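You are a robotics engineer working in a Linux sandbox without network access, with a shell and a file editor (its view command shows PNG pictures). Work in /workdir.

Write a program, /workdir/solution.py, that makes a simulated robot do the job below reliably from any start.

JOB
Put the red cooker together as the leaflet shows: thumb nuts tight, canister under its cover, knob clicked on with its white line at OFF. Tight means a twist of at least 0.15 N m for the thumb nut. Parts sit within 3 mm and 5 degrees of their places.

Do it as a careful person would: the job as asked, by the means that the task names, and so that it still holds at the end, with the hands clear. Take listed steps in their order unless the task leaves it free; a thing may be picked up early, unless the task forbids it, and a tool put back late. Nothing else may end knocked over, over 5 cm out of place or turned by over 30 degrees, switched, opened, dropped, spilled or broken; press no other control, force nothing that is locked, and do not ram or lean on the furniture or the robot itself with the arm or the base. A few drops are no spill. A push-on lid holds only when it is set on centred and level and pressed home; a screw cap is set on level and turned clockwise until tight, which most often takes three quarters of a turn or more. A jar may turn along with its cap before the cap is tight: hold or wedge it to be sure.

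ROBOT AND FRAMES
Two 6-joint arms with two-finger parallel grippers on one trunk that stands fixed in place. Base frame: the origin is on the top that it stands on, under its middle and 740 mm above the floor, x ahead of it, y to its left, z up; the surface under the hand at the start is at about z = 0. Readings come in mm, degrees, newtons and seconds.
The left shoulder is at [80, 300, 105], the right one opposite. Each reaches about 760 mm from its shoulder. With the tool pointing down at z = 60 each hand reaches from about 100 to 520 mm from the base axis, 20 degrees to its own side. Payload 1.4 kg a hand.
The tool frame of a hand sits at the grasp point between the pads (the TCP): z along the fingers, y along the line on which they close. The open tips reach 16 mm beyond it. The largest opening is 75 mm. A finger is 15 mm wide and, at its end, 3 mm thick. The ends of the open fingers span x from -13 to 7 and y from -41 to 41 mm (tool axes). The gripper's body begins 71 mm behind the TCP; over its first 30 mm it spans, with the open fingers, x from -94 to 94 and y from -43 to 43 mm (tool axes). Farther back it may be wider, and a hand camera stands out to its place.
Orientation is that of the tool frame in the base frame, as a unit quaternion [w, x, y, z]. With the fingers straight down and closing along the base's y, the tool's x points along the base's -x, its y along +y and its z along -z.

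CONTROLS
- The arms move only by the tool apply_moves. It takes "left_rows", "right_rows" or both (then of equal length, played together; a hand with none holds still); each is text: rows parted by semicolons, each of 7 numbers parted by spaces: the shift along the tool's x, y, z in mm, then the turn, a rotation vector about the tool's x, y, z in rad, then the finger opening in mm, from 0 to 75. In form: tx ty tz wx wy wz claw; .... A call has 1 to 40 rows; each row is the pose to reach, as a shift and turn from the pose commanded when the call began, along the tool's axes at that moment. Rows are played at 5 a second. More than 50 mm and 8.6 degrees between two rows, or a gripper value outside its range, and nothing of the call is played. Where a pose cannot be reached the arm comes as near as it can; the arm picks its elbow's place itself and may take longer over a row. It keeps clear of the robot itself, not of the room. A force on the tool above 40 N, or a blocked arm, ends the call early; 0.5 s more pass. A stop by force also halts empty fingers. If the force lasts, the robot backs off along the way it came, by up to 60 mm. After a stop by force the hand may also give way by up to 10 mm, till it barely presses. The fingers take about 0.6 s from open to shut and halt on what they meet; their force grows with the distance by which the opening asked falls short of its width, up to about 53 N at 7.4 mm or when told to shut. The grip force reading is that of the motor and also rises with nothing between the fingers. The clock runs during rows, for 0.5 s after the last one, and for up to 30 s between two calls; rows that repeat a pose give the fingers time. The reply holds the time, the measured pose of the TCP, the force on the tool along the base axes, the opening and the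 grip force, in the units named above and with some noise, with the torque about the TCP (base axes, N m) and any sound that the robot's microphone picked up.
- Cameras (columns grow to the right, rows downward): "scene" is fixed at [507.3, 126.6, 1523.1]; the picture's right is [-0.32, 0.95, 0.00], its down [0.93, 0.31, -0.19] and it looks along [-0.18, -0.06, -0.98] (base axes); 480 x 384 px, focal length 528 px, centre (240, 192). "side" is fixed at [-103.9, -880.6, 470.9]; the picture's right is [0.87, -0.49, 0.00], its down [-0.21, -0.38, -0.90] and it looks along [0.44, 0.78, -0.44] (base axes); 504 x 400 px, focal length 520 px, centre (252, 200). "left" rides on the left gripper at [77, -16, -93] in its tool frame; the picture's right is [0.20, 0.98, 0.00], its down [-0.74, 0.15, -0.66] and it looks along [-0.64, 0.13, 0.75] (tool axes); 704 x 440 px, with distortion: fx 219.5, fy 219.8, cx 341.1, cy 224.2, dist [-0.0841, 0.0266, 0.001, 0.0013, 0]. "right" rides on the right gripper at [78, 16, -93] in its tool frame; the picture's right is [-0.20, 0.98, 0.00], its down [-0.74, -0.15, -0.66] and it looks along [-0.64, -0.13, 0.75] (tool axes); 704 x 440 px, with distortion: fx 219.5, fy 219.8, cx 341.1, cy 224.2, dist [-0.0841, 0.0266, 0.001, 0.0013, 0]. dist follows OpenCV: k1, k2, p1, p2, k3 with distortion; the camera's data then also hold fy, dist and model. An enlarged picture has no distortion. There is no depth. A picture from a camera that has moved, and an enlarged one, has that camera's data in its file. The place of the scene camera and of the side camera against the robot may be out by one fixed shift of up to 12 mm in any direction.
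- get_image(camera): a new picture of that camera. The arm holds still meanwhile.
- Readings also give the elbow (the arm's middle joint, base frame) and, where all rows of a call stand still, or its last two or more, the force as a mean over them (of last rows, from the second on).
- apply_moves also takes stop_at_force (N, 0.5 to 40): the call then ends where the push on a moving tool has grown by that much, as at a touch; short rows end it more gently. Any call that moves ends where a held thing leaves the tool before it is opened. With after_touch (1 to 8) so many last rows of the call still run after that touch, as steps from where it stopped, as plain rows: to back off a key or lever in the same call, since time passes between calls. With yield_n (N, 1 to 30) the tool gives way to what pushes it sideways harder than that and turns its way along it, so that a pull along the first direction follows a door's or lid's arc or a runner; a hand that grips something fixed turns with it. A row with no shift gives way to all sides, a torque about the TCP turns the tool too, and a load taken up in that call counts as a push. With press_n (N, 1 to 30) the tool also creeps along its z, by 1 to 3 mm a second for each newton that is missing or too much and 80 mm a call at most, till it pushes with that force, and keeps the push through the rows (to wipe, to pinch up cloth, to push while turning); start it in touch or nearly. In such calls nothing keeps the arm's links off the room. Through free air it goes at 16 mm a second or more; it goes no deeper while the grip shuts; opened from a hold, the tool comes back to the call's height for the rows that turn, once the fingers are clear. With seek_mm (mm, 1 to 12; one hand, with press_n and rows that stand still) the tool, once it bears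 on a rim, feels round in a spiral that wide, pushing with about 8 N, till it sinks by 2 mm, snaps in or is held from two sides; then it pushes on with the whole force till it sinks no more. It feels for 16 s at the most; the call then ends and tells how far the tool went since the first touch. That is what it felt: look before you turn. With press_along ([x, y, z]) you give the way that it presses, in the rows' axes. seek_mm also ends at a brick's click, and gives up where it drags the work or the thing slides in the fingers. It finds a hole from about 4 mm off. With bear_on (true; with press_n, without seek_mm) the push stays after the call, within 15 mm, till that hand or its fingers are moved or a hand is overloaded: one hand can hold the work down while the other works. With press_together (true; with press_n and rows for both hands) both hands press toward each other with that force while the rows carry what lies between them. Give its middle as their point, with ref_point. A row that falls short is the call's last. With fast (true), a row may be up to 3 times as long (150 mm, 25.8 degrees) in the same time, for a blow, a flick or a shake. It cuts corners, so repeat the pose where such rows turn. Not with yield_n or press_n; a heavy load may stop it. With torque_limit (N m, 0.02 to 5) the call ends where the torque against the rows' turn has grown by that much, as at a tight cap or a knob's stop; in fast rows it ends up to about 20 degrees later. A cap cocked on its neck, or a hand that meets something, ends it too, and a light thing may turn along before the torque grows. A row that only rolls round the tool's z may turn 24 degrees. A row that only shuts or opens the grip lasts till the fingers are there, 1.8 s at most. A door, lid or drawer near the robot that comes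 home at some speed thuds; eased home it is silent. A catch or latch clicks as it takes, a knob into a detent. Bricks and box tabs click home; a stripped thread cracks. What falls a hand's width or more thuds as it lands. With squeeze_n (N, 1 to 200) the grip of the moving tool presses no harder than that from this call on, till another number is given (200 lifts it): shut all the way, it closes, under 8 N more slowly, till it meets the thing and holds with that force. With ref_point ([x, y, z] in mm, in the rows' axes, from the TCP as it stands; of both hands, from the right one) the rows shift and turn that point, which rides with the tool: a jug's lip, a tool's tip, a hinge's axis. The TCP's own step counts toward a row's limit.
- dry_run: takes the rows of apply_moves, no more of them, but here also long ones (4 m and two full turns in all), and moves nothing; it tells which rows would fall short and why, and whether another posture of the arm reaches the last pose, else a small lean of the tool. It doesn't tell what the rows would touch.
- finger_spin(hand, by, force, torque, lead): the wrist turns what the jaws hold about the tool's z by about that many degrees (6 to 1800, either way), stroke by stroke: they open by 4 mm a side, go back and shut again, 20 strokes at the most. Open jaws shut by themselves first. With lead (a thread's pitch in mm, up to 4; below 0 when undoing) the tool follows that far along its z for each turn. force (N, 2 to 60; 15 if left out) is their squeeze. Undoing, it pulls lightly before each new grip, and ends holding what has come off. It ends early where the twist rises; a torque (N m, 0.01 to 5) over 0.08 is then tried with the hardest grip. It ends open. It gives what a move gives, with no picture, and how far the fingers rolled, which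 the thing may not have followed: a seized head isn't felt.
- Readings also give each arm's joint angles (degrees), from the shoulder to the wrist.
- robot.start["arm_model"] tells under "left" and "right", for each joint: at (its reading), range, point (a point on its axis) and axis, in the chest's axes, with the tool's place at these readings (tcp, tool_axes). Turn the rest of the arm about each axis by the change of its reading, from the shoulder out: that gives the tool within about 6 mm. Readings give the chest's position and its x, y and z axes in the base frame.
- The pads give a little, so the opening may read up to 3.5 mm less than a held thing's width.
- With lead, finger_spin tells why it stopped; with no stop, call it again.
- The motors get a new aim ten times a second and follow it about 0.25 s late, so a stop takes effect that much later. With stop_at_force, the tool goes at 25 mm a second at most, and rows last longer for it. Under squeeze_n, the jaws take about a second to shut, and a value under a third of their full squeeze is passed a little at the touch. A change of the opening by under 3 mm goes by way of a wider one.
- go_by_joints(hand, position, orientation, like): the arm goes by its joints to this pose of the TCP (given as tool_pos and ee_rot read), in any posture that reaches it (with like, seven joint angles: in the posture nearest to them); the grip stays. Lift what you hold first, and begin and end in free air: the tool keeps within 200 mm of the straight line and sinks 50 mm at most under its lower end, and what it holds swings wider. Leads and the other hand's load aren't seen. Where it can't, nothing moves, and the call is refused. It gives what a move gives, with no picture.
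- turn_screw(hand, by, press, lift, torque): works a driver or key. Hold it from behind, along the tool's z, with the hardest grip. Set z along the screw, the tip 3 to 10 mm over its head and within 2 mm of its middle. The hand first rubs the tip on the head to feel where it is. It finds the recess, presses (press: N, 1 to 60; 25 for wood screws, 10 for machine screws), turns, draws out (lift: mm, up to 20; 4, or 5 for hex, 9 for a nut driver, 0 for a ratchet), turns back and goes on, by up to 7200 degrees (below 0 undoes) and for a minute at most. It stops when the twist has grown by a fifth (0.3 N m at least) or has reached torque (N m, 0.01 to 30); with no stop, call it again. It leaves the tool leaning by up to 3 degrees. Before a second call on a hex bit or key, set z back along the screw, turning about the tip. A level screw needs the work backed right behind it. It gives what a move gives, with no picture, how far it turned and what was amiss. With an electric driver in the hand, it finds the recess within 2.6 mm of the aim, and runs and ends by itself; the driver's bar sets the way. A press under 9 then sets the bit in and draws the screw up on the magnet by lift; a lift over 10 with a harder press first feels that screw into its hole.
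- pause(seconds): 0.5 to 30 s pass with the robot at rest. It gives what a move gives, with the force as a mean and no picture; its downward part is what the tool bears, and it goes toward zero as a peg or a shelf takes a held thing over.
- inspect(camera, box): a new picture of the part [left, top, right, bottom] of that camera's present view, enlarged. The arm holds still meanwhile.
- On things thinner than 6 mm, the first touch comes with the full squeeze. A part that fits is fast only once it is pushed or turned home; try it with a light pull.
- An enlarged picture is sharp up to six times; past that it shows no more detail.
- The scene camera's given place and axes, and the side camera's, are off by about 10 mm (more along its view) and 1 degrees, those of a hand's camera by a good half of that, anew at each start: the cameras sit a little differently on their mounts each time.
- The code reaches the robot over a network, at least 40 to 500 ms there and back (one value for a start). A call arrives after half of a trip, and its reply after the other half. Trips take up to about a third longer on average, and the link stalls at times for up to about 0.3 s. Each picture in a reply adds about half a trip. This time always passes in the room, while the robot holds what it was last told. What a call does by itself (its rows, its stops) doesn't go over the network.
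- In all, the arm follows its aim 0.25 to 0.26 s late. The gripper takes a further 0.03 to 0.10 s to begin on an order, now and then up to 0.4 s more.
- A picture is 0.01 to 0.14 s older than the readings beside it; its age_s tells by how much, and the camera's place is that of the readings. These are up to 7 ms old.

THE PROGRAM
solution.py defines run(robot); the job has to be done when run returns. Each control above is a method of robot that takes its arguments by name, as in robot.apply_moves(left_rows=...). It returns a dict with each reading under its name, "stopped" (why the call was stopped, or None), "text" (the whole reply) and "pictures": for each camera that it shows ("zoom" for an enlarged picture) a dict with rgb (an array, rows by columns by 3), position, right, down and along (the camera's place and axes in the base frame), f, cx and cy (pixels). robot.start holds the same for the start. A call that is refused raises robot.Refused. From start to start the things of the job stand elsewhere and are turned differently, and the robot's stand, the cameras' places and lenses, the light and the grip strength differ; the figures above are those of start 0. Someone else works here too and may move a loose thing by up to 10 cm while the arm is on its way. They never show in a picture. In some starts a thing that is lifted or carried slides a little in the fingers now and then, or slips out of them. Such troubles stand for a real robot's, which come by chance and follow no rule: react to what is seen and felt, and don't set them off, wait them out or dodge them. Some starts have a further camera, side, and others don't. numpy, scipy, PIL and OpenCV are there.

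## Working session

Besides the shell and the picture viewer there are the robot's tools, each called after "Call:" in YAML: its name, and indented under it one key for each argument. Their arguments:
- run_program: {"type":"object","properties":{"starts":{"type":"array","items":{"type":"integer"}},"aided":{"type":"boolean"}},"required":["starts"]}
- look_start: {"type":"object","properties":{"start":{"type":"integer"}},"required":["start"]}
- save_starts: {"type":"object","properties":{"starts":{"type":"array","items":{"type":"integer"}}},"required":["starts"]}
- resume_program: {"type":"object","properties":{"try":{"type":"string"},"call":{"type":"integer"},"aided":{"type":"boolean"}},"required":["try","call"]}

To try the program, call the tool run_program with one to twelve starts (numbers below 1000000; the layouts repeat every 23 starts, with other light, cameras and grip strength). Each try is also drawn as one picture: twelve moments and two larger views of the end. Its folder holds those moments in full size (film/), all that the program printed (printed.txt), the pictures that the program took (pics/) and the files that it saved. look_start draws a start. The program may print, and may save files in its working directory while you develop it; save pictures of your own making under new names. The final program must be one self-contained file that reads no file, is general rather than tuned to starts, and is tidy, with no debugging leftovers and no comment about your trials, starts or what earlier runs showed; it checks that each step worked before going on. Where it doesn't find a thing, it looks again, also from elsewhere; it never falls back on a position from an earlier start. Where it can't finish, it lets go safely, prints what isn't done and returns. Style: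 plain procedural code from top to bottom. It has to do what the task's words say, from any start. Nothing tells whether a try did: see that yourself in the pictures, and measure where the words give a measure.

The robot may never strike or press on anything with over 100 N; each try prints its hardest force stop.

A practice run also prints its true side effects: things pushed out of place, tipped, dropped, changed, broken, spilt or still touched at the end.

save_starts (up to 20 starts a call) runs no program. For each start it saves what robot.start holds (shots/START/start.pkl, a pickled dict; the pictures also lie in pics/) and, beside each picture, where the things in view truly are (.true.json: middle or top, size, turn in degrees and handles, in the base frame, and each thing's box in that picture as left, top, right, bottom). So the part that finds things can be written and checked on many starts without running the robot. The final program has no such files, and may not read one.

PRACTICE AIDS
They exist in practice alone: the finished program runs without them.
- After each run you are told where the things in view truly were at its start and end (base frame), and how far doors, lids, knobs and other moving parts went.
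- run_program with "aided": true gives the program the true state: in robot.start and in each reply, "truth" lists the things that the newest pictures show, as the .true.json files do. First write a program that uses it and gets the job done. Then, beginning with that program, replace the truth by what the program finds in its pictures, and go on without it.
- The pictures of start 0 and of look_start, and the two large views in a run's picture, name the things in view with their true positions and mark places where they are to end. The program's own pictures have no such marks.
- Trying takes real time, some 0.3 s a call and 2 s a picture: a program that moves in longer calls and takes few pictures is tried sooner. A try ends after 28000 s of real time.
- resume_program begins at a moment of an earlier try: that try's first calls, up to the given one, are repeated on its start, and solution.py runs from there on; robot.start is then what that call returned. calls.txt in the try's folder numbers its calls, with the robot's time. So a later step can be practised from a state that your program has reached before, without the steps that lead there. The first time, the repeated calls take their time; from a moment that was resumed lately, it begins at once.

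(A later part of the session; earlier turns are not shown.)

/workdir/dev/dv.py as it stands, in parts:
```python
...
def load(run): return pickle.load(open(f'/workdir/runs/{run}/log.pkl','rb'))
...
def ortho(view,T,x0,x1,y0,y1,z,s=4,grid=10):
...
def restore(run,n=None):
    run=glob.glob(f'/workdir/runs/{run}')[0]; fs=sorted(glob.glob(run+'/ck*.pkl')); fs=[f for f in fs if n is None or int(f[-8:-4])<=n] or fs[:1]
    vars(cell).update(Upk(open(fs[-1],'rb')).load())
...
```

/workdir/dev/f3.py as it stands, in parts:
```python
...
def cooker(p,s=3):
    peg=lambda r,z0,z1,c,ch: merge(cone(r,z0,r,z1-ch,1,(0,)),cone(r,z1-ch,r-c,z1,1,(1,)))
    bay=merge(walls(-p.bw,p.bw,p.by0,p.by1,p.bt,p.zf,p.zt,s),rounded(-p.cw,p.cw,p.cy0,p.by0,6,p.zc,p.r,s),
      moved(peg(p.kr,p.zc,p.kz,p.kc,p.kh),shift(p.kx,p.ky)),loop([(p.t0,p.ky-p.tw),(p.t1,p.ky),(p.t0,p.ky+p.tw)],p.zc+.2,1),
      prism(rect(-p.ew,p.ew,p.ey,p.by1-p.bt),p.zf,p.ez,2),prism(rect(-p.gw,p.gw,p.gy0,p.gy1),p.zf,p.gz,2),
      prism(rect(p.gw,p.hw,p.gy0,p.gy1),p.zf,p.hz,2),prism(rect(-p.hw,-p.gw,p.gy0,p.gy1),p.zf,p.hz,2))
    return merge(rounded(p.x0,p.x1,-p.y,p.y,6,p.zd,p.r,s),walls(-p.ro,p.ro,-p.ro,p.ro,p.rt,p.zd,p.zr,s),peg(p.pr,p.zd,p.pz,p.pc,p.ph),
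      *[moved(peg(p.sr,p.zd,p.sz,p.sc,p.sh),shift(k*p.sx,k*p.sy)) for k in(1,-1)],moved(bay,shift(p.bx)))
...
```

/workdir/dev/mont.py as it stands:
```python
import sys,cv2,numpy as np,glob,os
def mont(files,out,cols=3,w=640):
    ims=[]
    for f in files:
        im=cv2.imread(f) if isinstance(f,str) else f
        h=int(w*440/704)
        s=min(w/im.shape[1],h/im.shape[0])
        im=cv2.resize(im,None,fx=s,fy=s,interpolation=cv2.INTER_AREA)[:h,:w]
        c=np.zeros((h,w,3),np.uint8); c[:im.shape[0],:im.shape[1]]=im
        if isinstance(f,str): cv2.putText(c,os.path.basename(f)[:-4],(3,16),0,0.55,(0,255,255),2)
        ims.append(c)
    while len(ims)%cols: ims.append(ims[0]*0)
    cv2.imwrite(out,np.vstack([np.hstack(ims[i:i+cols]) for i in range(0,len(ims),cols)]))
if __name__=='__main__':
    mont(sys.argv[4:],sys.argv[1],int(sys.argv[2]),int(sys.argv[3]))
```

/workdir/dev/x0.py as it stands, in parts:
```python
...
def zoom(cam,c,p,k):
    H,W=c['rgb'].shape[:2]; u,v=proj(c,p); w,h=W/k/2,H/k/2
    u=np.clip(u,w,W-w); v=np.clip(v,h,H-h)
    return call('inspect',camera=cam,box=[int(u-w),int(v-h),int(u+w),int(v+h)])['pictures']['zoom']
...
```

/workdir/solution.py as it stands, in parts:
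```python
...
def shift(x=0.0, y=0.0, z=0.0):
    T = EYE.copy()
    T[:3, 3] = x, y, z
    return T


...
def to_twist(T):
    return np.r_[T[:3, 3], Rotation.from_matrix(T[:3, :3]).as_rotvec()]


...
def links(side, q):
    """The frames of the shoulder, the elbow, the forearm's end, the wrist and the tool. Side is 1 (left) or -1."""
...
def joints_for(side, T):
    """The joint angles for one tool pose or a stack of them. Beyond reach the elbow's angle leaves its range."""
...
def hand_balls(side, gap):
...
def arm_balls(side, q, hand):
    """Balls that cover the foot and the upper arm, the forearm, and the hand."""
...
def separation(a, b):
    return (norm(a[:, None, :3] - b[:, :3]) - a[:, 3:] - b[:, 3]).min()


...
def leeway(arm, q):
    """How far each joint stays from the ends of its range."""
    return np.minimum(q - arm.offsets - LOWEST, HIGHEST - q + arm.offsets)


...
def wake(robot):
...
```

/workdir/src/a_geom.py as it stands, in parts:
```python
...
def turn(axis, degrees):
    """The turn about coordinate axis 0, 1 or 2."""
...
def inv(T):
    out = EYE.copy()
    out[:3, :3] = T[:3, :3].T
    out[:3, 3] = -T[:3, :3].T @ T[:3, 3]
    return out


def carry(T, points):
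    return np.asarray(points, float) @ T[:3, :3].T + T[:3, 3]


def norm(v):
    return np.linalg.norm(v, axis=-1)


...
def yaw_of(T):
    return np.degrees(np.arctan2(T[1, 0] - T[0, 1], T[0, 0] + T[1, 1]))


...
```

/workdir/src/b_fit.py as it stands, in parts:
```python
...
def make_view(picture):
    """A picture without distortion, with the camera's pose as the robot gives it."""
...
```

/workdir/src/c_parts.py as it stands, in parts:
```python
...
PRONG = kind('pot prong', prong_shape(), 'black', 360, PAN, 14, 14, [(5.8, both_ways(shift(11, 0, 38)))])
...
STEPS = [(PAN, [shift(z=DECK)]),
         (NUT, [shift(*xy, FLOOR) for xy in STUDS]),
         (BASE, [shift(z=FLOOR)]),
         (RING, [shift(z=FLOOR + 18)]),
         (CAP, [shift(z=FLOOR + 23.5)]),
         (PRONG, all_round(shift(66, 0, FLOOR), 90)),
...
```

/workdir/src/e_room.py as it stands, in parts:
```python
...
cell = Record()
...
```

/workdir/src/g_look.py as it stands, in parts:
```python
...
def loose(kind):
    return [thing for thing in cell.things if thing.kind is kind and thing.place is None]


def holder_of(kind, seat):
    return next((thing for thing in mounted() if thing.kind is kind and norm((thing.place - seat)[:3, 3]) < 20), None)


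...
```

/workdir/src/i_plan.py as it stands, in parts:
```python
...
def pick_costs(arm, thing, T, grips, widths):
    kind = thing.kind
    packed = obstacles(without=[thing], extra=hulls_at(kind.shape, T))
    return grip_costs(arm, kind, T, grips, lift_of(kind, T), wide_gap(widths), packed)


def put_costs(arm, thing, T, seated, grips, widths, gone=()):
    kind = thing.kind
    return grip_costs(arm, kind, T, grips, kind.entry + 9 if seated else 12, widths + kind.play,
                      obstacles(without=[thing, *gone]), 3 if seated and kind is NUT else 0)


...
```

```bash
cd /workdir/dev; cat > m4.py <<'E'
from dv import *
restore('018_start6',605)
seats=STEPS[5][1]
print(yaw_of(cell.cooker.T),[ (t.T[:3,3],yaw_of(t.T)) for t in cell.things if t.kind is PRONG])
for arm in cell.arms:
  for t in loose(PRONG):
    c,_=pick_costs(arm,t,t.T,PRONG.grips,PRONG.widths); print(arm.name,'pick',t.T[:3,3],' '.join('%.0f'%x if x<99 else '-' for x in c))
  for s in seats:
    T=cell.cooker.T@s
    c,_=put_costs(arm,t,T,True,PRONG.grips,PRONG.widths,[holder_of(PRONG,s)]); print(arm.name,'put ',T[:3,3],' '.join('%.0f'%x if x<99 else '-' for x in c))
    c,_=pick_costs(arm,holder_of(PRONG,s) or t,T,PRONG.grips,PRONG.widths); print(arm.name,'pick',T[:3,3],' '.join('%.0f'%x if x<99 else '-' for x in c))
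E
python3 m4.py; sed -n '/PLAN drip/,/PLAN thumb/p' ../runs/018_start6/printed.txt | cut -c1-150 | sed -n 12,34p;  sed -n '/PLAN pot/,$p' ../runs/018_start6/printed.txt | cut -c1-150 | sed -n 8,36p
```

```text
-84.42854444735819 [(array([295.27,  90.85,  63.  ]), np.float64(-174.4285444473582)), (array([ 266., -224.,    8.]), np.float64(175.0)), (array([ 262., -271.,    8.]), np.float64(175.0)), (array([ 258., -318.,    8.]), np.float64(175.0))]
left pick [ 266. -224.    8.] - - - - - - - - - - - - - - - - - - - - - - - - - - - - - - - - - - - - - - - - - - - - - - - - - - - - - - - -
left pick [ 262. -271.    8.] - - - - - - - - - - - - - - - - - - - - - - - - - - - - - - - - - - - - - - - - - - - - - - - - - - - - - - - -
left pick [ 258. -318.    8.] - - - - - - - - - - - - - - - - - - - - - - - - - - - - - - - - - - - - - - - - - - - - - - - - - - - - - - - -
left put  [367.37  31.57  63.  ] - - - - - - - - - - - - - - 2 0 0 0 0 0 0 2 2 2 - - - - - - - - - - - - - - - - - - - - - - - - - - - - - - - -
left pick [367.37  31.57  63.  ] - - - - - - - - - - - - - - 1 0 0 0 0 0 0 2 2 2 - - - - - - - - - - - - - - - - - - - - - - - - - - - - - - - -
left put  [426.65 103.67  63.  ] - - - - - - - - - - - - - - - 0 0 0 0 0 2 - - - - - - - - - - - - - - - - - - - - - - - - - - - - - - - - - - -
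left pick [426.65 103.67  63.  ] - - - - - - - - - - - - - - - 0 0 0 0 0 2 - - - - - - - - - - - - - - - - - - - - - - - - - - - - - - - - - - -
left put  [354.55 162.95  63.  ] 2 2 1 1 1 1 1 0 0 0 1 1 1 2 3 - - - - - - - - - - - - - - - - - - - - - - - 3 1 0 0 0 0 0 0 0 0 1 1 1 1 1 2 2 2
left pick [354.55 162.95  63.  ] 2 2 1 1 1 1 1 0 0 0 1 1 1 2 3 - - - - - - - - - - - - - - - - - - - - - - - 2 1 0 0 0 0 0 0 0 0 1 1 1 1 1 2 2 2
left put  [295.27  90.85  63.  ] - - 5 3 2 2 2 2 2 - - - - - - - - - - - - - - - - - - - - - - - - - - - - - - 1 0 0 0 0 0 0 0 0 0 1 1 1 1 2 2 2
left pick [295.27  90.85  63.  ] - - 5 3 2 2 2 2 2 - - - - - - - - - - - - - - - - - - - - - - - - - - - - - - 1 0 0 0 0 0 0 0 0 0 1 1 1 1 2 2 2
right pick [ 266. -224.    8.] - - - - - - - - - - - - - - - - - - - - - - - - - - - - - - - - - - - - 4 1 1 0 0 0 0 0 0 0 0 0 1 1 1 2 3 - - -
right pick [ 262. -271.    8.] - - - - - - - - - - - - - - - - - - - - - - - - - - - - - - - - - - - - 1 0 0 0 0 0 0 0 0 1 - - - - 2 3 4 - - -
right pick [ 258. -318.    8.] - - - - - - - - - - - - - - - - - - - - - - - - - - - - - - - - - - - - 1 0 0 0 0 0 0 1 - - - - - - - - - - - -
right put  [367.37  31.57  63.  ] - - - - - - - - - - - - - - - - - - - - - - - - - - - - - - - - - - - - - - - - - - - - - - - - - - - - 4 - - -
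right pick [367.37  31.57  63.  ] - - - - - - - - - - - - - - - - - - - - - - - - - - - - - - - - - - - - - - - - - - - - - - - - - - - - 4 - - -
right put  [426.65 103.67  63.  ] - - - - - - - - - - - - - - - - - - - - - - - - - - - - - - - - - - - - - - - - - - - - - - - - - - - - - - - -
right pick [426.65 103.67  63.  ] - - - - - - - - - - - - - - - - - - - - - - - - - - - - - - - - - - - - - - - - - - - - - - - - - - - - - - - -
right put  [354.55 162.95  63.  ] - - - - - - - - - - - - - - - - - - - - - - - - - - - - - - - - - - - - - - - - - - - - - - - - - - - - - - - -
right pick [354.55 162.95  63.  ] - - - - - - - - - - - - - - - - - - - - - - - - - - - - - - - - - - - - - - - - - - - - - - - - - - - - - - - -
right put  [295.27  90.85  63.  ] - - - - - - - - - - - - - - - - - - - - - - - - - - - - - - - - - - - - - - - - - - - - - - - - - - - - - - - -
right pick [295.27  90.85  63.  ] - - - - - - - - - - - - - - - - - - - - - - - - - - - - - - - - - - - - - - - - - - - - - - - - - - - - - - - -
[97]   look_at_cooker 0.77 d [ 0.61  2.22 -0.03] a [-0.07 -0.03  0.17] sd [2.92 0.13 1.34]
[98]   look_in_hand 0.78 d [-0.09  0.06 -0.29] a [ 0.11 -0.04 -0.  ] sd [0.08 0.12 0.12]
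[102]   look_at_cooker 0.71 d [-0.52  0.06  1.92] a [-0.07  0.07 -0.19] sd [1.67 0.11 1.01]
[103]   look_in_hand 0.78 d [-0.01 -0.02  0.03] a [ 0.04  0.05 -0.04] sd [0.08 0.12 0.11]
[104]   swoop [-0.45  0.19 -0.44  0.04 -0.26 -0.18]
[109]   sink left 4.0 [-2.1, -5.5, 7.4] [0.52 1.02]
[110]   look_at_cooker 0.72 d [-0.1   0.28 -2.79] a [0.18 0.17 0.11] sd [0.19 0.1  0.27]
[111]   look_in_hand 0.77 d [0.18 0.39 3.26] a [-1.67 -0.26  0.2 ] sd [0.08 0.12 0.12]
[111]   off_seat [10.21  2.81] [ 1.71 -1.8  10.02 -2.73 -0.65  0.15] [([364.0, 89.0, 80.0], -87.0, 3)]
[115]   look_at_cooker 0.68 d [-0.25  0.09  1.53] a [ 0.1  -0.11 -0.1 ] sd [1.84 0.11 1.03]
[116]   look_in_hand 0.77 d [-0.32 -0.32 -3.04] a [ 1.63 -0.21 -0.18] sd [0.09 0.13 0.12]
[119]   swoop [ 0.37 -0.24  0.89 -0.1   0.08  0.14]
[124]   sink left 3.9 [-2.9, -7.0, 8.1] [0.99 0.81]
[125]   look_at_cooker 0.71 d [ 0.12  0.29 -1.4 ] a [0.04 0.18 0.21] sd [0.19 0.1  0.27]
[126]   look_in_hand 0.70 d [-0.25  0.21  4.1 ] a [-0.93 -0.41 -0.49] sd [0.09 0.13 0.12]
[126]   off_seat [10.08  2.4 ] [ 1.5  -1.15  9.97 -2.13 -0.95 -0.58] [([364.0, 88.0, 80.0], -87.0, 3)]
[130]   look_at_cooker 0.68 d [ 0.19 -0.43  0.62] a [ 0.09  0.06 -0.18] sd [1.73 0.11 1.02]
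[131]   look_in_hand 0.77 d [ 0.14 -0.18 -3.65] a [ 0.91 -0.19  0.49] sd [0.09 0.13 0.12]
[135]   swoop [ 0.69  0.3  -0.2   0.01 -0.15  0.1 ]
[138]   sink left 12.4 [-0.8, -2.6, 3.3] [1.35 0.65]
[139]   look_at_cooker 0.73 d [-0.16 -0.22 -0.74] a [0.16 0.13 0.07] sd [0.36 0.1  0.34]
[140]   look_in_hand 0.77 d [-0.02  0.2   1.04] a [-0.36 -0.49  0.05] sd [0.09 0.12 0.11]
[140]   off_seat [13.65  1.21] [ 2.38 -2.14 13.32 -1.1  -0.5  -0.12] [([365.0, 89.0, 83.0], -87.0, 1)]
[558]   look_in_hand 0.77 d [-0.2   0.23  0.97] a [-0.01  0.97  0.56] sd [0.73 0.15 1.  ]
[560]   look_at_cooker 0.61 d [ 2.61  1.69 -0.11] a [0.12 0.05 0.39] sd [0.13 0.08 0.11]
[561]   look_in_hand 0.54 d [-0.43 -0.09  0.99] a [-0.46  1.65 -0.21] sd [0.9  0.21 1.4 ]
[561]   look_at_seat 0.86 d [-0.01 -0.03 -0.  ] a [0. 0. 0.] sd [0.14 0.07 0.05]
[563]   look_at_cooker 0.62 d [-0.28  0.31 -0.93] a [-0.08 -0.07  0.04] sd [0.13 0.09 0.1 ]
[564]   look_in_hand 0.51 d [-0.09 -0.04 -0.47] a [ 0.13 -0.98  0.12] sd [0.83 0.2  1.29]
[564]   look_at_seat 0.85 d [ 0.07  0.01 -0.  ] a [0. 0. 0.] sd [0.14 0.07 0.05]
[568]   swoop [ 0.28 -0.18  0.03  0.01 -0.2   0.13]
[569]   sink left 16.2 [-2.6, 0.0, 14.4] [0.67 0.94]
[570]   look_at_cooker 0.65 d [-0.69  0.22 -0.99] a [-0.11 -0.1   0.08] sd [0.15 0.1  0.1 ]
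[571]   look_in_hand 0.56 d [-1.19 -0.27  0.41] a [ 0.52 -3.65  0.32] sd [1.46 0.21 1.21]
[571]   off_seat [15.83  2.82] [-0.29 -0.61 15.76  0.5  -2.76  0.24] [([300.0, 85.0, 103.0], -177.0, 0)]
[574]   look_at_cooker 0.64 d [-0.35 -1.56  1.62] a [ 0.18  0.19 -0.25] sd [0.14 0.09 0.09]
[575]   look_in_hand 0.49 d [ 2.32  0.54 -0.27] a [-0.53  3.99 -0.21] sd [0.9  0.2  1.36]
[575]   look_at_seat 0.83 d [ 0.1   0.09 -0.  ] a [0. 0. 0.] sd [0.15 0.07 0.05]
[580]   swoop [-0.68 -0.45 -0.61  0.18  0.05  0.15]
[585]   sink left 1.6 [-3.8, 0.0, 16.1] [-0.99  0.71]
[586]   look_at_cooker 0.63 d [ 0.08  1.37 -1.57] a [-0.16 -0.2   0.33] sd [0.17 0.12 0.09]
[587]   look_in_hand 0.53 d [3.22 0.82 4.46] a [-0.47  2.69 -0.02] sd [2.36 1.83 2.11]
[587]   off_seat [5.8  3.44] [-2.01 -0.17  5.83 -0.54  3.38 -0.4 ] [([297.0, 84.0, 89.0], -177.0, 1)]
[591]   look_at_cooker 0.61 d [ 0.86 -0.27  1.07] a [ 0.11  0.13 -0.14] sd [0.13 0.09 0.1 ]
[592]   look_in_hand 0.56 d [-3.25 -0.96 -4.79] a [ 0.68 -3.7   0.15] sd [0.98 0.19 1.29]
[592]   look_at_seat 0.85 d [-0.07 -0.04 -0.  ] a [0. 0. 0.] sd [0.14 0.08 0.05]
[594]   swoop [ 0.03 -0.05  0.3  -0.03  0.16 -0.13]
[599]   sink left 1.4 [-3.6, 0.9, 16.2] [-0.32  0.91]
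[600]   look_at_cooker 0.63 d [-0.65  0.53 -0.97] a [-0.17 -0.14  0.11] sd [0.17 0.12 0.09]
[601]   look_in_hand 0.52 d [0.58 0.15 2.19] a [ 0.1  -1.08  0.04] sd [2.48 1.84 2.06]
[601]   off_seat [2.92 0.89] [ 0.31 -0.17  2.88  0.63 -0.62  0.08] [([296.0, 84.0, 89.0], -177.0, 1)]
[602]   gap 19.8 -> 20.5 0.1
```

```bash
cd /workdir/dev; python3 ov.py 3 640 '018_start6:102,103,111,549,552,558,566,567,605'
```

```text
no 566
no 567
```

View /workdir/tmp/a.png

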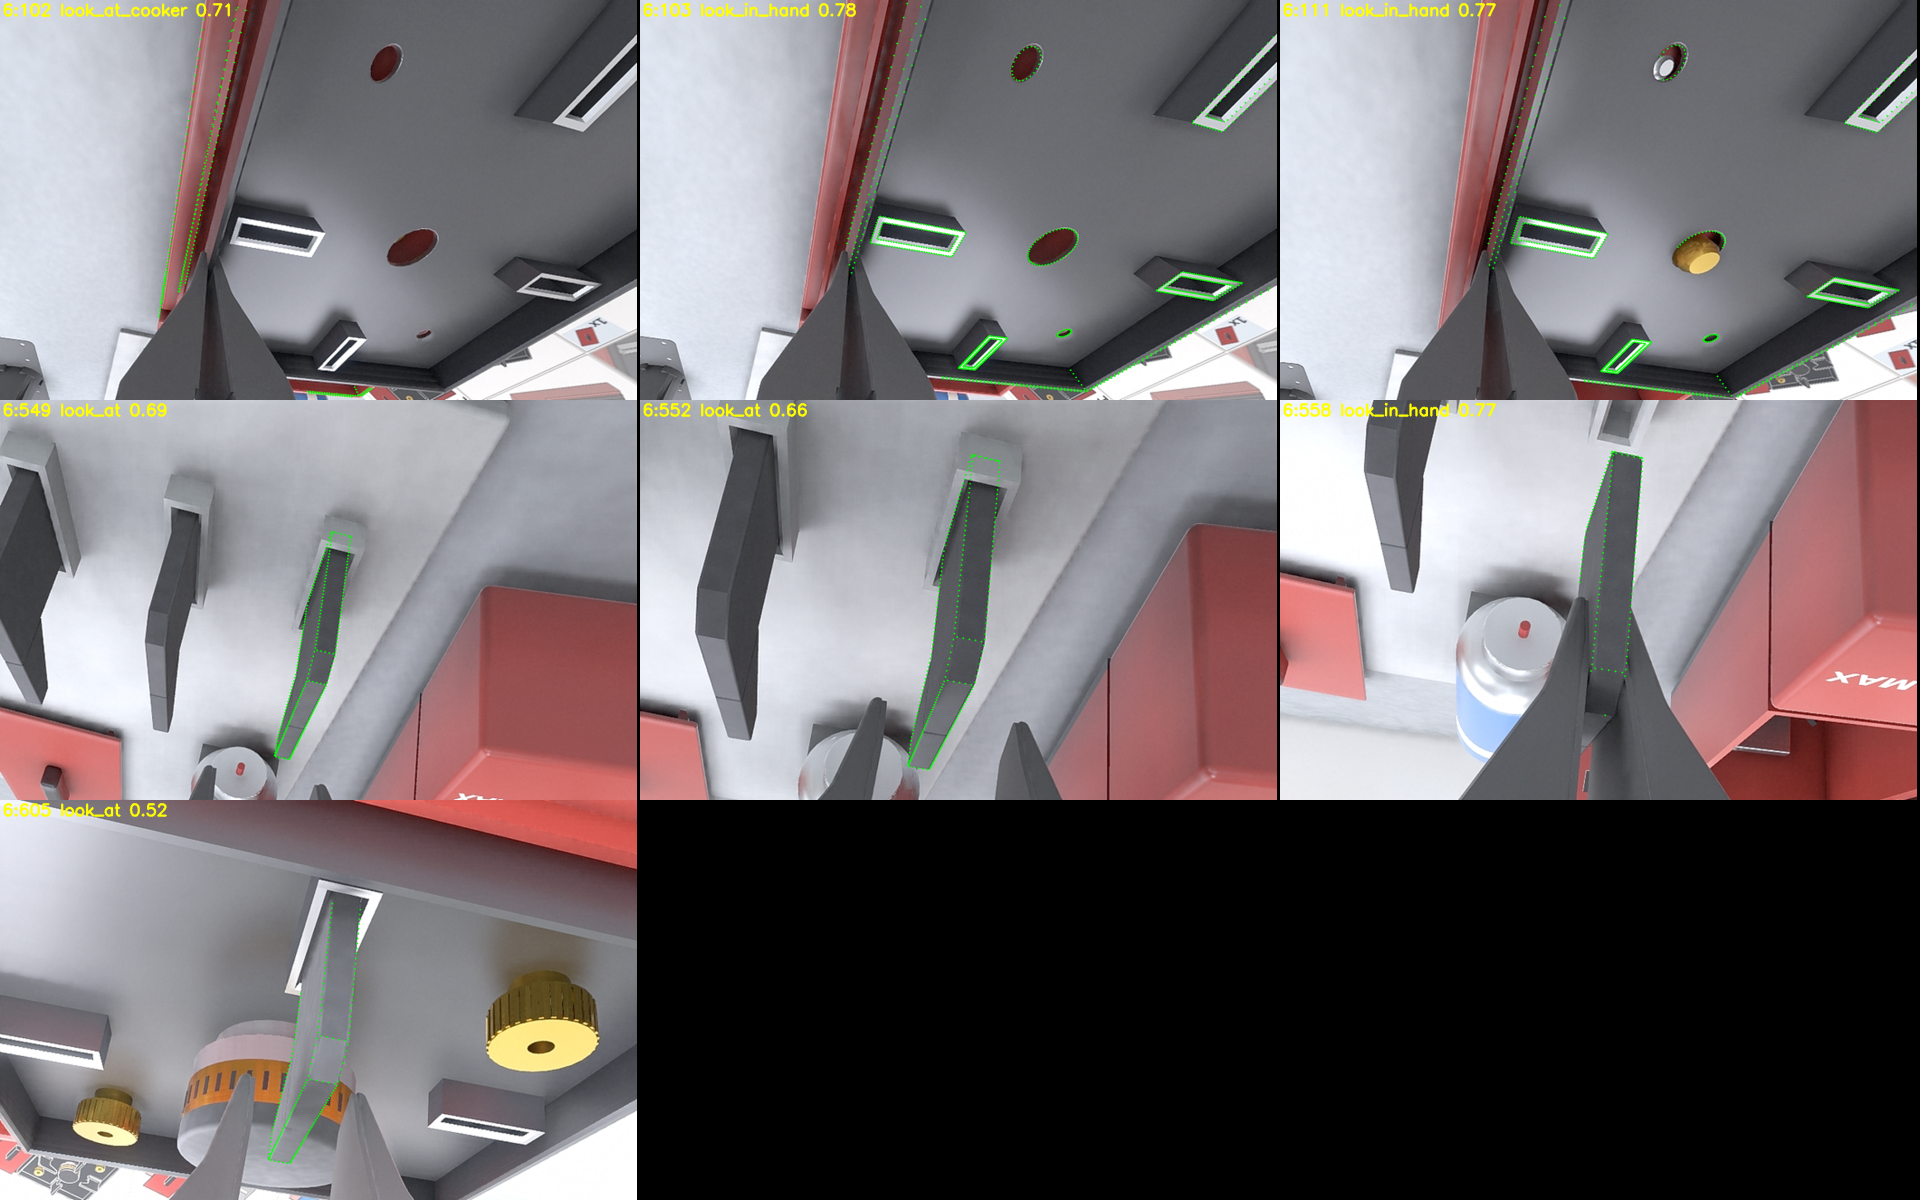

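```bash
cd /workdir/dev; cat >> dv.py <<'E'

def mosaic(run):
    """the 25 scene tiles of a run as one view (cached)"""
    run=os.path.basename(glob.glob(f'/workdir/runs/{run}')[0]); f=f'/workdir/tmp/mos_{run}.pkl'
    if os.path.exists(f): return pickle.load(open(f,'rb'))
    L=pickle.load(open(f'/workdir/runs/{run}/log.pkl','rb')); lens=L[0][3]['pictures']['scene']
    Z=sorted(glob.glob(f'/workdir/runs/{run}/pics/*zoom.png'),key=lambda s:int(s.split('/')[-1].split('_')[0]))
    im=np.zeros((1843,2304,3),np.uint8)
    for z,e in list(zip(Z,[e for e in L if e[1]=='inspect']))[:25]:
        p=e[3]['pictures']['zoom']; s=4.8*lens['f']/p['f']
        M=np.array([[s,0,lens['cx']*4.8-.5-s*(p['cx']-.5)],[0,s,lens['cy']*4.8-.5-s*(p['cy']-.5)]])
        cv2.warpAffine(cv2.imread(z)[...,::-1].copy(),M,(2304,1843),im,cv2.INTER_NEAREST,cv2.BORDER_TRANSPARENT)
    out=dict(lens,rgb=im,f=4.8*lens['f'],cx=4.8*lens['cx'],cy=4.8*lens['cy']),L[0][3],[e[3] for e in L if e[0]<[x[0] for x in L if x[1]=='inspect'][0] and 'left_tool_pos' in e[3]][-1]
    pickle.dump(out,open(f,'wb')); return out
E
cat > m5.py <<'E'
from dv import *
ims=[]
for r in ('018_start1','018_start6'):
    p,st,_=mosaic(r); v=make_view(p); ims.append(ortho(v,inv(v.T)@turn(2,-90),-750,550,-100,700,8,s=1,grid=50))
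cv2.imwrite('../tmp/a.png',np.vstack(ims))
E
python3 m5.py
```

```text
(no output)
```

View /workdir/tmp/a.png

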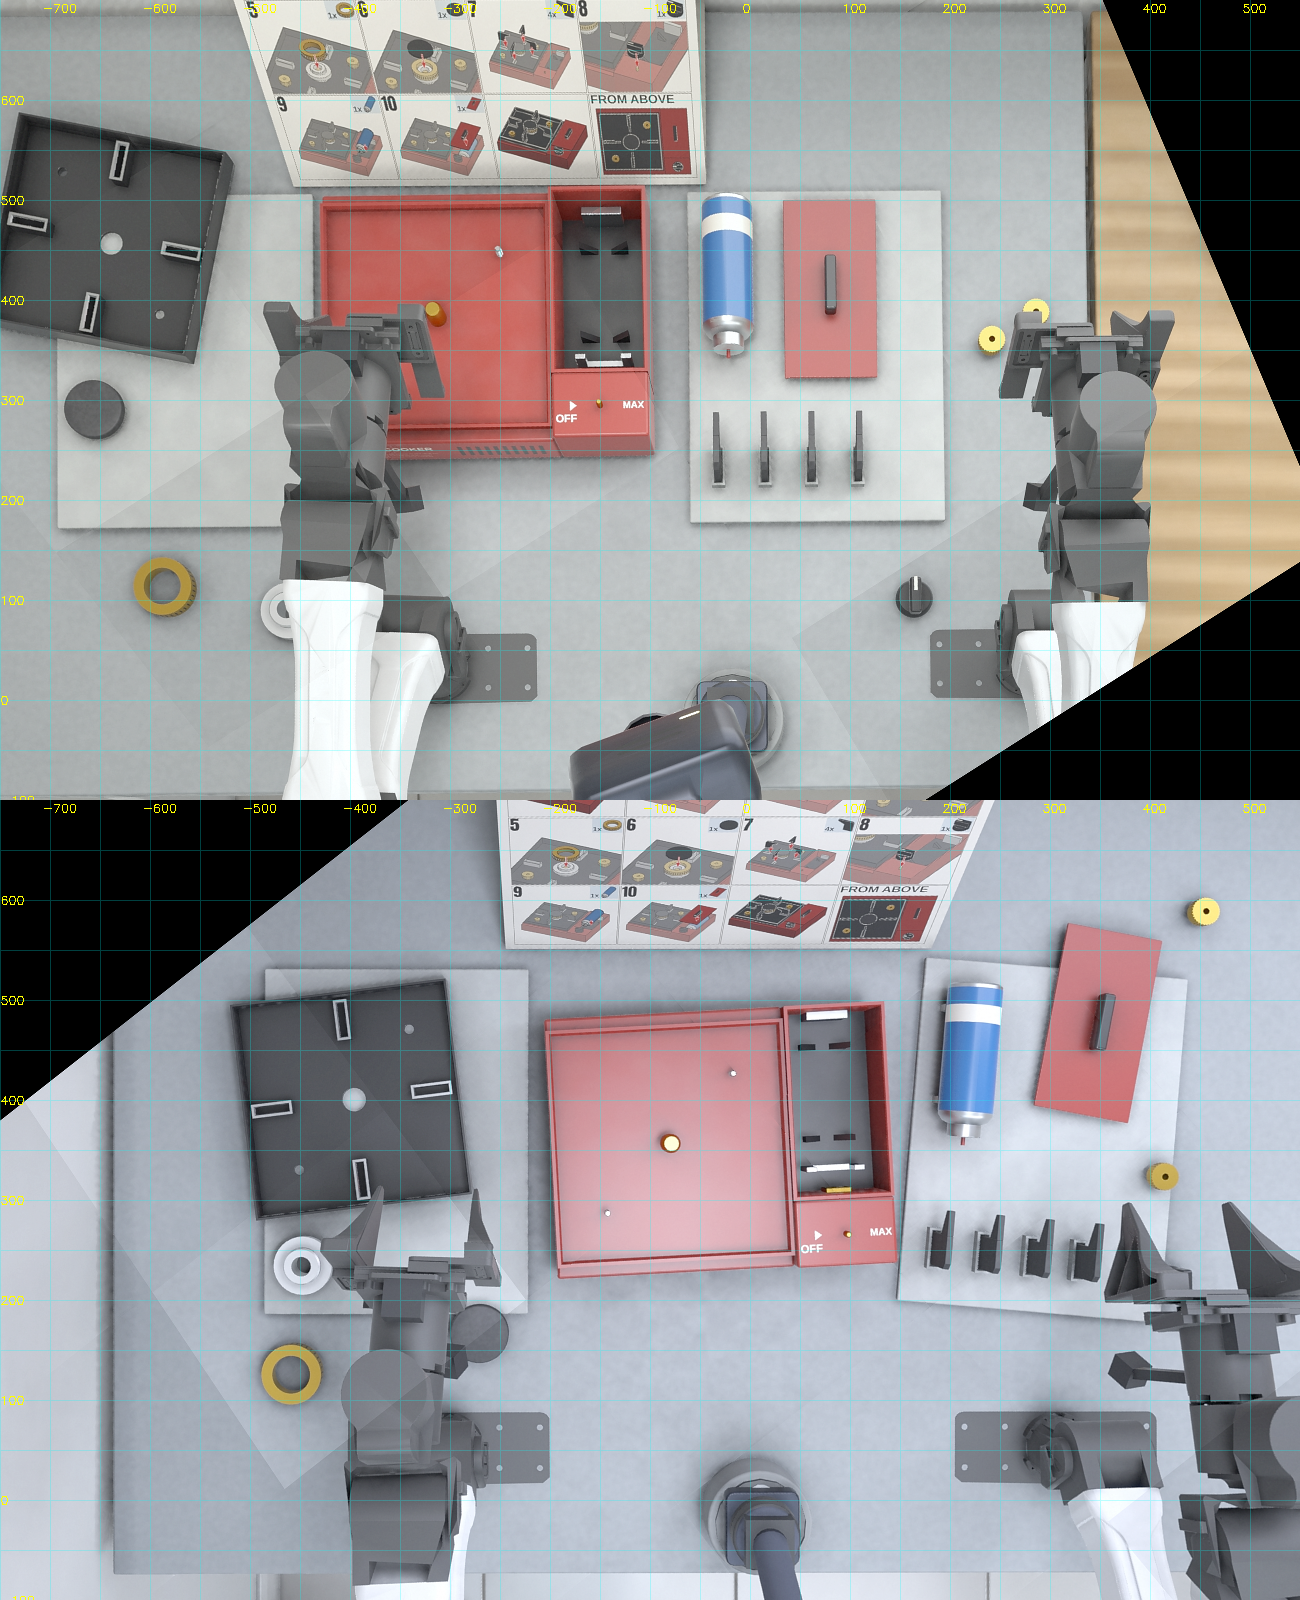

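```bash
cd /workdir; cat src/[a-y]_*.py > solution.py; cat >> solution.py <<'E'


def run(robot):
    import pickle
    wake(robot); out = []
    rnd = np.random.default_rng(1)
    for arm in cell.arms:
        back = inv(links(arm.side, arm.read)[-1])
        def dry(tag, T):
            q = joints_for(arm.side, T)
            way = [links(arm.side, v)[-1] for v in np.linspace(arm.read, q, 4)[1:-1]] * (tag == 'self') + [T]
            text = '; '.join(' '.join(f'{v:.5f}' for v in (*to_twist(back @ P), 30)) for P in way)
            try: r = robot.dry_run(**{arm.name + '_rows': text})['text']
            except robot.Refused as e: r = 'REF ' + str(e)
            out.append((arm.name, tag, T, r))
        home = links(arm.side, arm.read)[-1]
        dry('reach', shift(160) @ home)
        for tag, q in (('j4', [0, 10, 70, 96, 90, 0]), ('j6', [0, 25, 73, 80, 90, 126]), ('-j6', [0, 25, 73, 80, 90, -126])):
            dry(tag, links(arm.side, np.array(q, float))[-1])
        n = 0
        while n < 90:
            b = rnd.uniform(-40, 70)
            T = shift(60, 300 * arm.side) @ turn(2, -arm.side * b) @ shift(rnd.uniform(90, 300), 0, rnd.uniform(10, 130)) @ turn(2, rnd.uniform(-100, 100)) @ turn(1, 180 + rnd.uniform(-50, 50))
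            q = joints_for(arm.side, T); foot, _, balls = arm_balls(arm.side, q, hand_balls(arm.side, 30))
            if leeway(arm, q).min() > 6 and -30 < separation(foot, balls) < 30: dry('self', T); n += 1
    pickle.dump(out, open('dry.pkl', 'wb'))
E
```

```text
(no output)
```

Call:
run_program:
  starts: [1]
  aided: true

```text
start 1: the program ran to its end; ended at 72 s after 188 calls; force stops 0; side effects: none; picture: runs/019_start1/film.png
truly, at the start (base frame, mm): red cooker middle [395.0, 238.0, 42.0], turned -90.0 degrees; drip pan middle [494.0, 626.0, 19.0], turned -11.0 degrees; burner base middle [117.0, 446.0, 13.0], turned 100.0 degrees; flame ring middle [144.0, 574.0, 7.0], turned -97.0 degrees; burner cap middle [322.0, 640.0, 16.0], turned 104.0 degrees; pot prong middle [272.0, 13.0, 34.0], turned 180.0 degrees; pot prong middle [272.0, -34.0, 34.0], turned 180.0 degrees; pot prong middle [272.0, -81.0, 34.0], turned 180.0 degrees; pot prong middle [272.0, -128.0, 34.0], turned 180.0 degrees; blue gas canister middle [440.0, 1.0, 37.0], turned -90.0 degrees; canister cover middle [440.0, -102.0, 21.0], turned -90.0 degrees; thumb nut middle [387.0, -266.0, 9.0], turned 84.0 degrees; thumb nut middle [414.0, -311.0, 9.0], turned -90.0 degrees; control knob middle [126.0, -185.0, 13.0], turned -180.0 degrees; slotted draining board middle [375.0, -87.0, 13.0], turned -90.0 degrees; cooker leaflet middle [650.0, 233.0, 133.0], turned -90.0 degrees
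truly, at the end (base frame, mm): red cooker middle [395.0, 238.0, 42.0], turned -90.0 degrees; drip pan middle [494.0, 626.0, 19.0], turned -11.0 degrees; burner base middle [117.0, 446.0, 13.0], turned 100.0 degrees; flame ring middle [144.0, 574.0, 7.0], turned -97.0 degrees; burner cap middle [322.0, 640.0, 16.0], turned 104.0 degrees; pot prong middle [272.0, 13.0, 34.0], turned 180.0 degrees; pot prong middle [272.0, -34.0, 34.0], turned 180.0 degrees; pot prong middle [272.0, -81.0, 34.0], turned 180.0 degrees; pot prong middle [272.0, -128.0, 34.0], turned 180.0 degrees; blue gas canister middle [440.0, 1.0, 37.0], turned -90.0 degrees; canister cover middle [440.0, -102.0, 21.0], turned -90.0 degrees; thumb nut middle [387.0, -266.0, 9.0], turned 84.0 degrees; thumb nut middle [414.0, -311.0, 9.0], turned -90.0 degrees; control knob middle [126.0, -185.0, 13.0], turned -180.0 degrees; slotted draining board middle [375.0, -87.0, 13.0], turned -90.0 degrees; cooker leaflet middle [650.0, 233.0, 133.0], turned -90.0 degrees
```

```bash
cd /workdir/dev; cat > m6.py <<'E'
from dv import *
out=pickle.load(open(glob.glob('/workdir/runs/019*/dry.pkl')[0],'rb'))
cal={'left':([1.35,-0.09,-0.81,2.59,2.5,-4.01],[8.2,-1.8,-5]),'right':([-0.79,0.58,0.45,-4.15,0.28,-0.85],[-23,1,4])}
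R=[]
for name,tag,T,r in out:
    side=1 if name=='left' else -1
    if tag!='self': print(name,tag,joints_for(side,T),r[:210]); continue
    o,b=cal[name]; row=[side,"body" in r]
    for q in (joints_for(side,T),joints_for(side,shift(*b)@T),joints_for(side,shift(*b)@T)+o,joints_for(side,T)+o):
        foot,_,balls=arm_balls(side,q,hand_balls(side,30)); row.append(separation(foot,balls))
    R.append(row)
R=np.array(R)
for side in (1,-1):
  for k in range(2,6):
    s=R[R[:,0]==side]; hit=s[:,1]>0; print(side,k,'hits',hit.sum(),np.sort(s[hit,k])[-6:],'free',np.sort(s[~hit,k])[:6])
E
python3 m6.py
```

```text
left reach [  0.21  63.53 -17.68 133.81  89.54   0.56] left hand would fall short: row 1 (row 1: joint 4 at its end (1 is at the shoulder); short by 110.0 mm and 0.0 degrees; no clear posture reaches the last pose from here; it does with the tool turned by [21.0, -
left j4 [-0. 10. 70. 96. 90. -0.] left hand would fall short: row 1 (row 1: joint 4 at its end (1 is at the shoulder); short by 52.0 mm and 1.0 degrees; no clear posture reaches the last pose from here; it does with the tool turned by [11.0, -1
left j6 [ -0.  25.  73.  80.  90. 126.] left hand would fall short: row 1 (row 1: joint 6 at its end (1 is at the shoulder); short by 5.0 mm and 7.0 degrees; no clear posture reaches the last pose from here; it does with the tool turned by [-30.0, 5.
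left -j6 [  -0.   25.   73.   80.   90. -126.] left hand would fall short: row 1 (row 1: joint 6 at its end (1 is at the shoulder); short by 5.0 mm and 7.0 degrees; no clear posture reaches the last pose from here; it does with the tool turned by [30.0, 5.0
right reach [  0.19  63.   -19.26 135.91  89.54   0.54] right hand would fall short: row 1 (row 1: joint 4 at its end (1 is at the shoulder); short by 118.0 mm and 0.0 degrees; no clear posture reaches the last pose from here; it does with the tool turned by [21.0, 
right j4 [ 0. 10. 70. 96. 90.  0.] right hand would fall short: row 1 (row 1: joint 4 at its end (1 is at the shoulder); short by 57.0 mm and 1.0 degrees; no clear posture reaches the last pose from here; it does with the tool turned by [11.0, -
right j6 [  0.  25.  73.  80.  90. 126.] right hand would fall short: row 1 (row 1: joint 6 at its end (1 is at the shoulder); short by 5.0 mm and 7.0 degrees; no clear posture reaches the last pose from here; it does with the tool turned by [30.0, 5.
right -j6 [   0.   25.   73.   80.   90. -126.] right hand would fall short: row 1 (row 1: joint 6 at its end (1 is at the shoulder); short by 5.0 mm and 7.0 degrees; no clear posture reaches the last pose from here; it does with the tool turned by [-30.0, 5
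1 2 hits 37 [ 4.95  6.67  9.47  9.85 12.53 16.85] free [-10.6   -8.11  -5.84  -2.15  -1.78  -1.17]
1 3 hits 37 [11.86 12.54 12.58 17.49 21.2  24.42] free [-9.36 -2.57 -2.55 -1.94 -0.41  1.99]
1 4 hits 37 [13.77 13.99 14.11 14.61 16.49 18.76] free [-8.3  -6.46 -5.73 -3.56 -2.89 -1.36]
1 5 hits 37 [ 5.92  6.93  9.    9.47 10.57 12.51] free [-12.91 -12.44 -11.93  -9.93  -6.6   -5.73]
-1 2 hits 37 [14.62 15.1  16.58 18.03 27.58 28.37] free [-12.38  -9.42  -6.1   -4.38  -3.8   -2.99]
-1 3 hits 37 [ 2.78  4.37  5.44  7.33 16.88 20.62] free [-25.67 -21.72 -16.4  -15.63 -11.91 -10.5 ]
-1 4 hits 37 [ 8.86 12.06 15.33 16.79 25.23 27.17] free [-22.76 -18.67 -12.88 -11.28 -10.14  -9.  ]
-1 5 hits 37 [21.79 24.61 26.23 27.39 35.83 36.41] free [-7.95 -4.64 -3.67 -1.52  1.64  1.74]
```

```bash
cd /workdir/dev; cat > m6.py <<'E'
from dv import *
import re
out=pickle.load(open(glob.glob('/workdir/runs/019*/dry.pkl')[0],'rb'))
R=[]
for name,tag,T,r in out:
    side=1 if name=='left' else -1
    if tag!='self': continue
    q=joints_for(side,T); H=hand_balls(side,30); foot,_,balls=arm_balls(side,q,H)
    d=norm(foot[:,None,:3]-balls[:,:3])-foot[:,3:]-balls[:,3]; i,j=np.unravel_index(d.argmin(),d.shape)
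    sh=re.findall(r'short by ([\d.]+) mm and ([\d.]+)',r)
    R.append((d.min(),side,"body" in r,i,H[j],carry(inv(shift(60,300*side)),balls[j,:3]),sh,re.findall(r'short: (.*?)\(',r),round(q[0]),round(T[2,3])))
for x in sorted(R,key=lambda x:x[0]):
    if (x[2] and x[0]>4) or (not x[2] and x[0]<-4): print('%.0f'%x[0],x[1],x[2],x[3],x[4].round(),x[5].round(),*x[6:])
E
python3 m6.py
```

```text
-12 -1 False 4 [ 82.  16. -99.  25.] [ 12.  10. 201.] [] [] 48 113
-11 1 False 4 [ 82. -16. -99.  25.] [ 15.  25. 200.] [] [] 25 107
-9 -1 False 4 [ 82.  16. -99.  25.] [ 79. -24. 163.] [] [] -27 35
-8 1 False 4 [ 82. -16. -99.  25.] [ 88.   1. 167.] [] [] 0 39
-6 -1 False 3 [ 82.  16. -99.  25.] [ 67.   7. 160.] [] [] 11 49
-6 1 False 4 [ 82. -16. -99.  25.] [ 52. -38. 178.] [] [] 38 63
-4 -1 False 2 [ 82.  16. -99.  25.] [-48.  54. 124.] [] [] 72 65
4 1 True 2 [ -5. -28. -63.  15.] [ 67.  43. 133.] [('9.0', '1.0')] ['row 3 '] -44 72
5 1 True 2 [-35. -28. -63.  15.] [ 83. -25. 111.] [('20.0', '8.0')] ['row 3 '] 11 43
6 -1 True 2 [ -5. -28. -63.  15.] [ 67. -54. 120.] [('15.0', '5.0')] ['row 3 '] -49 57
7 1 True 2 [ -4. -27. -50.  13.] [ 71. -38. 130.] [('12.0', '6.0')] ['row 3 '] 47 80
9 1 True 2 [-15. -22. -82.  24.] [ 89. -45. 109.] [('10.0', '3.0')] ['row 3 '] 22 26
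10 1 True 2 [ -2.  24. -36.  10.] [ 62.  45. 139.] [('5.0', '2.0')] ['row 3 '] -26 104
10 -1 True 2 [ -2.  24. -36.  10.] [ 32.  78. 117.] [('8.0', '4.0')] ['row 3 '] 89 84
11 -1 True 2 [  0. -21. -23.   7.] [ 69. -42. 126.] [('7.0', '2.0')] ['row 3 '] -32 103
13 1 True 2 [ -5.  28. -63.  15.] [ 85. -38.  97.] [('12.0', '2.0')] ['row 3 '] 10 35
15 -1 True 2 [-15. -22. -82.  24.] [54. 90. 94.] [('7.0', '0.0')] ['row 3 '] 59 11
15 -1 True 4 [ 82.  16. -99.  25.] [ 67.  92. 159.] [('5.0', '2.0')] ['row 3 '] 76 31
17 -1 True 2 [-15. -22. -82.  24.] [ 59.  89. 114.] [('3.0', '0.0')] ['row 3 '] 63 32
17 1 True 2 [ -5.  28. -63.  15.] [ 76. -62. 105.] [('6.0', '0.0')] ['row 3 '] 26 47
18 -1 True 2 [ -5. -28. -63.  15.] [ 71. -65.  84.] [('5.0', '2.0')] ['row 3 '] -54 22
28 -1 True 2 [ 82.  16. -99.  25.] [45. 87. 44.] [('21.0', '5.0')] ['row 3 '] 48 40
28 -1 True 2 [ -4. -27. -50.  13.] [ 58.  89. 117.] [('12.0', '1.0')] ['row 3 '] 37 71
```

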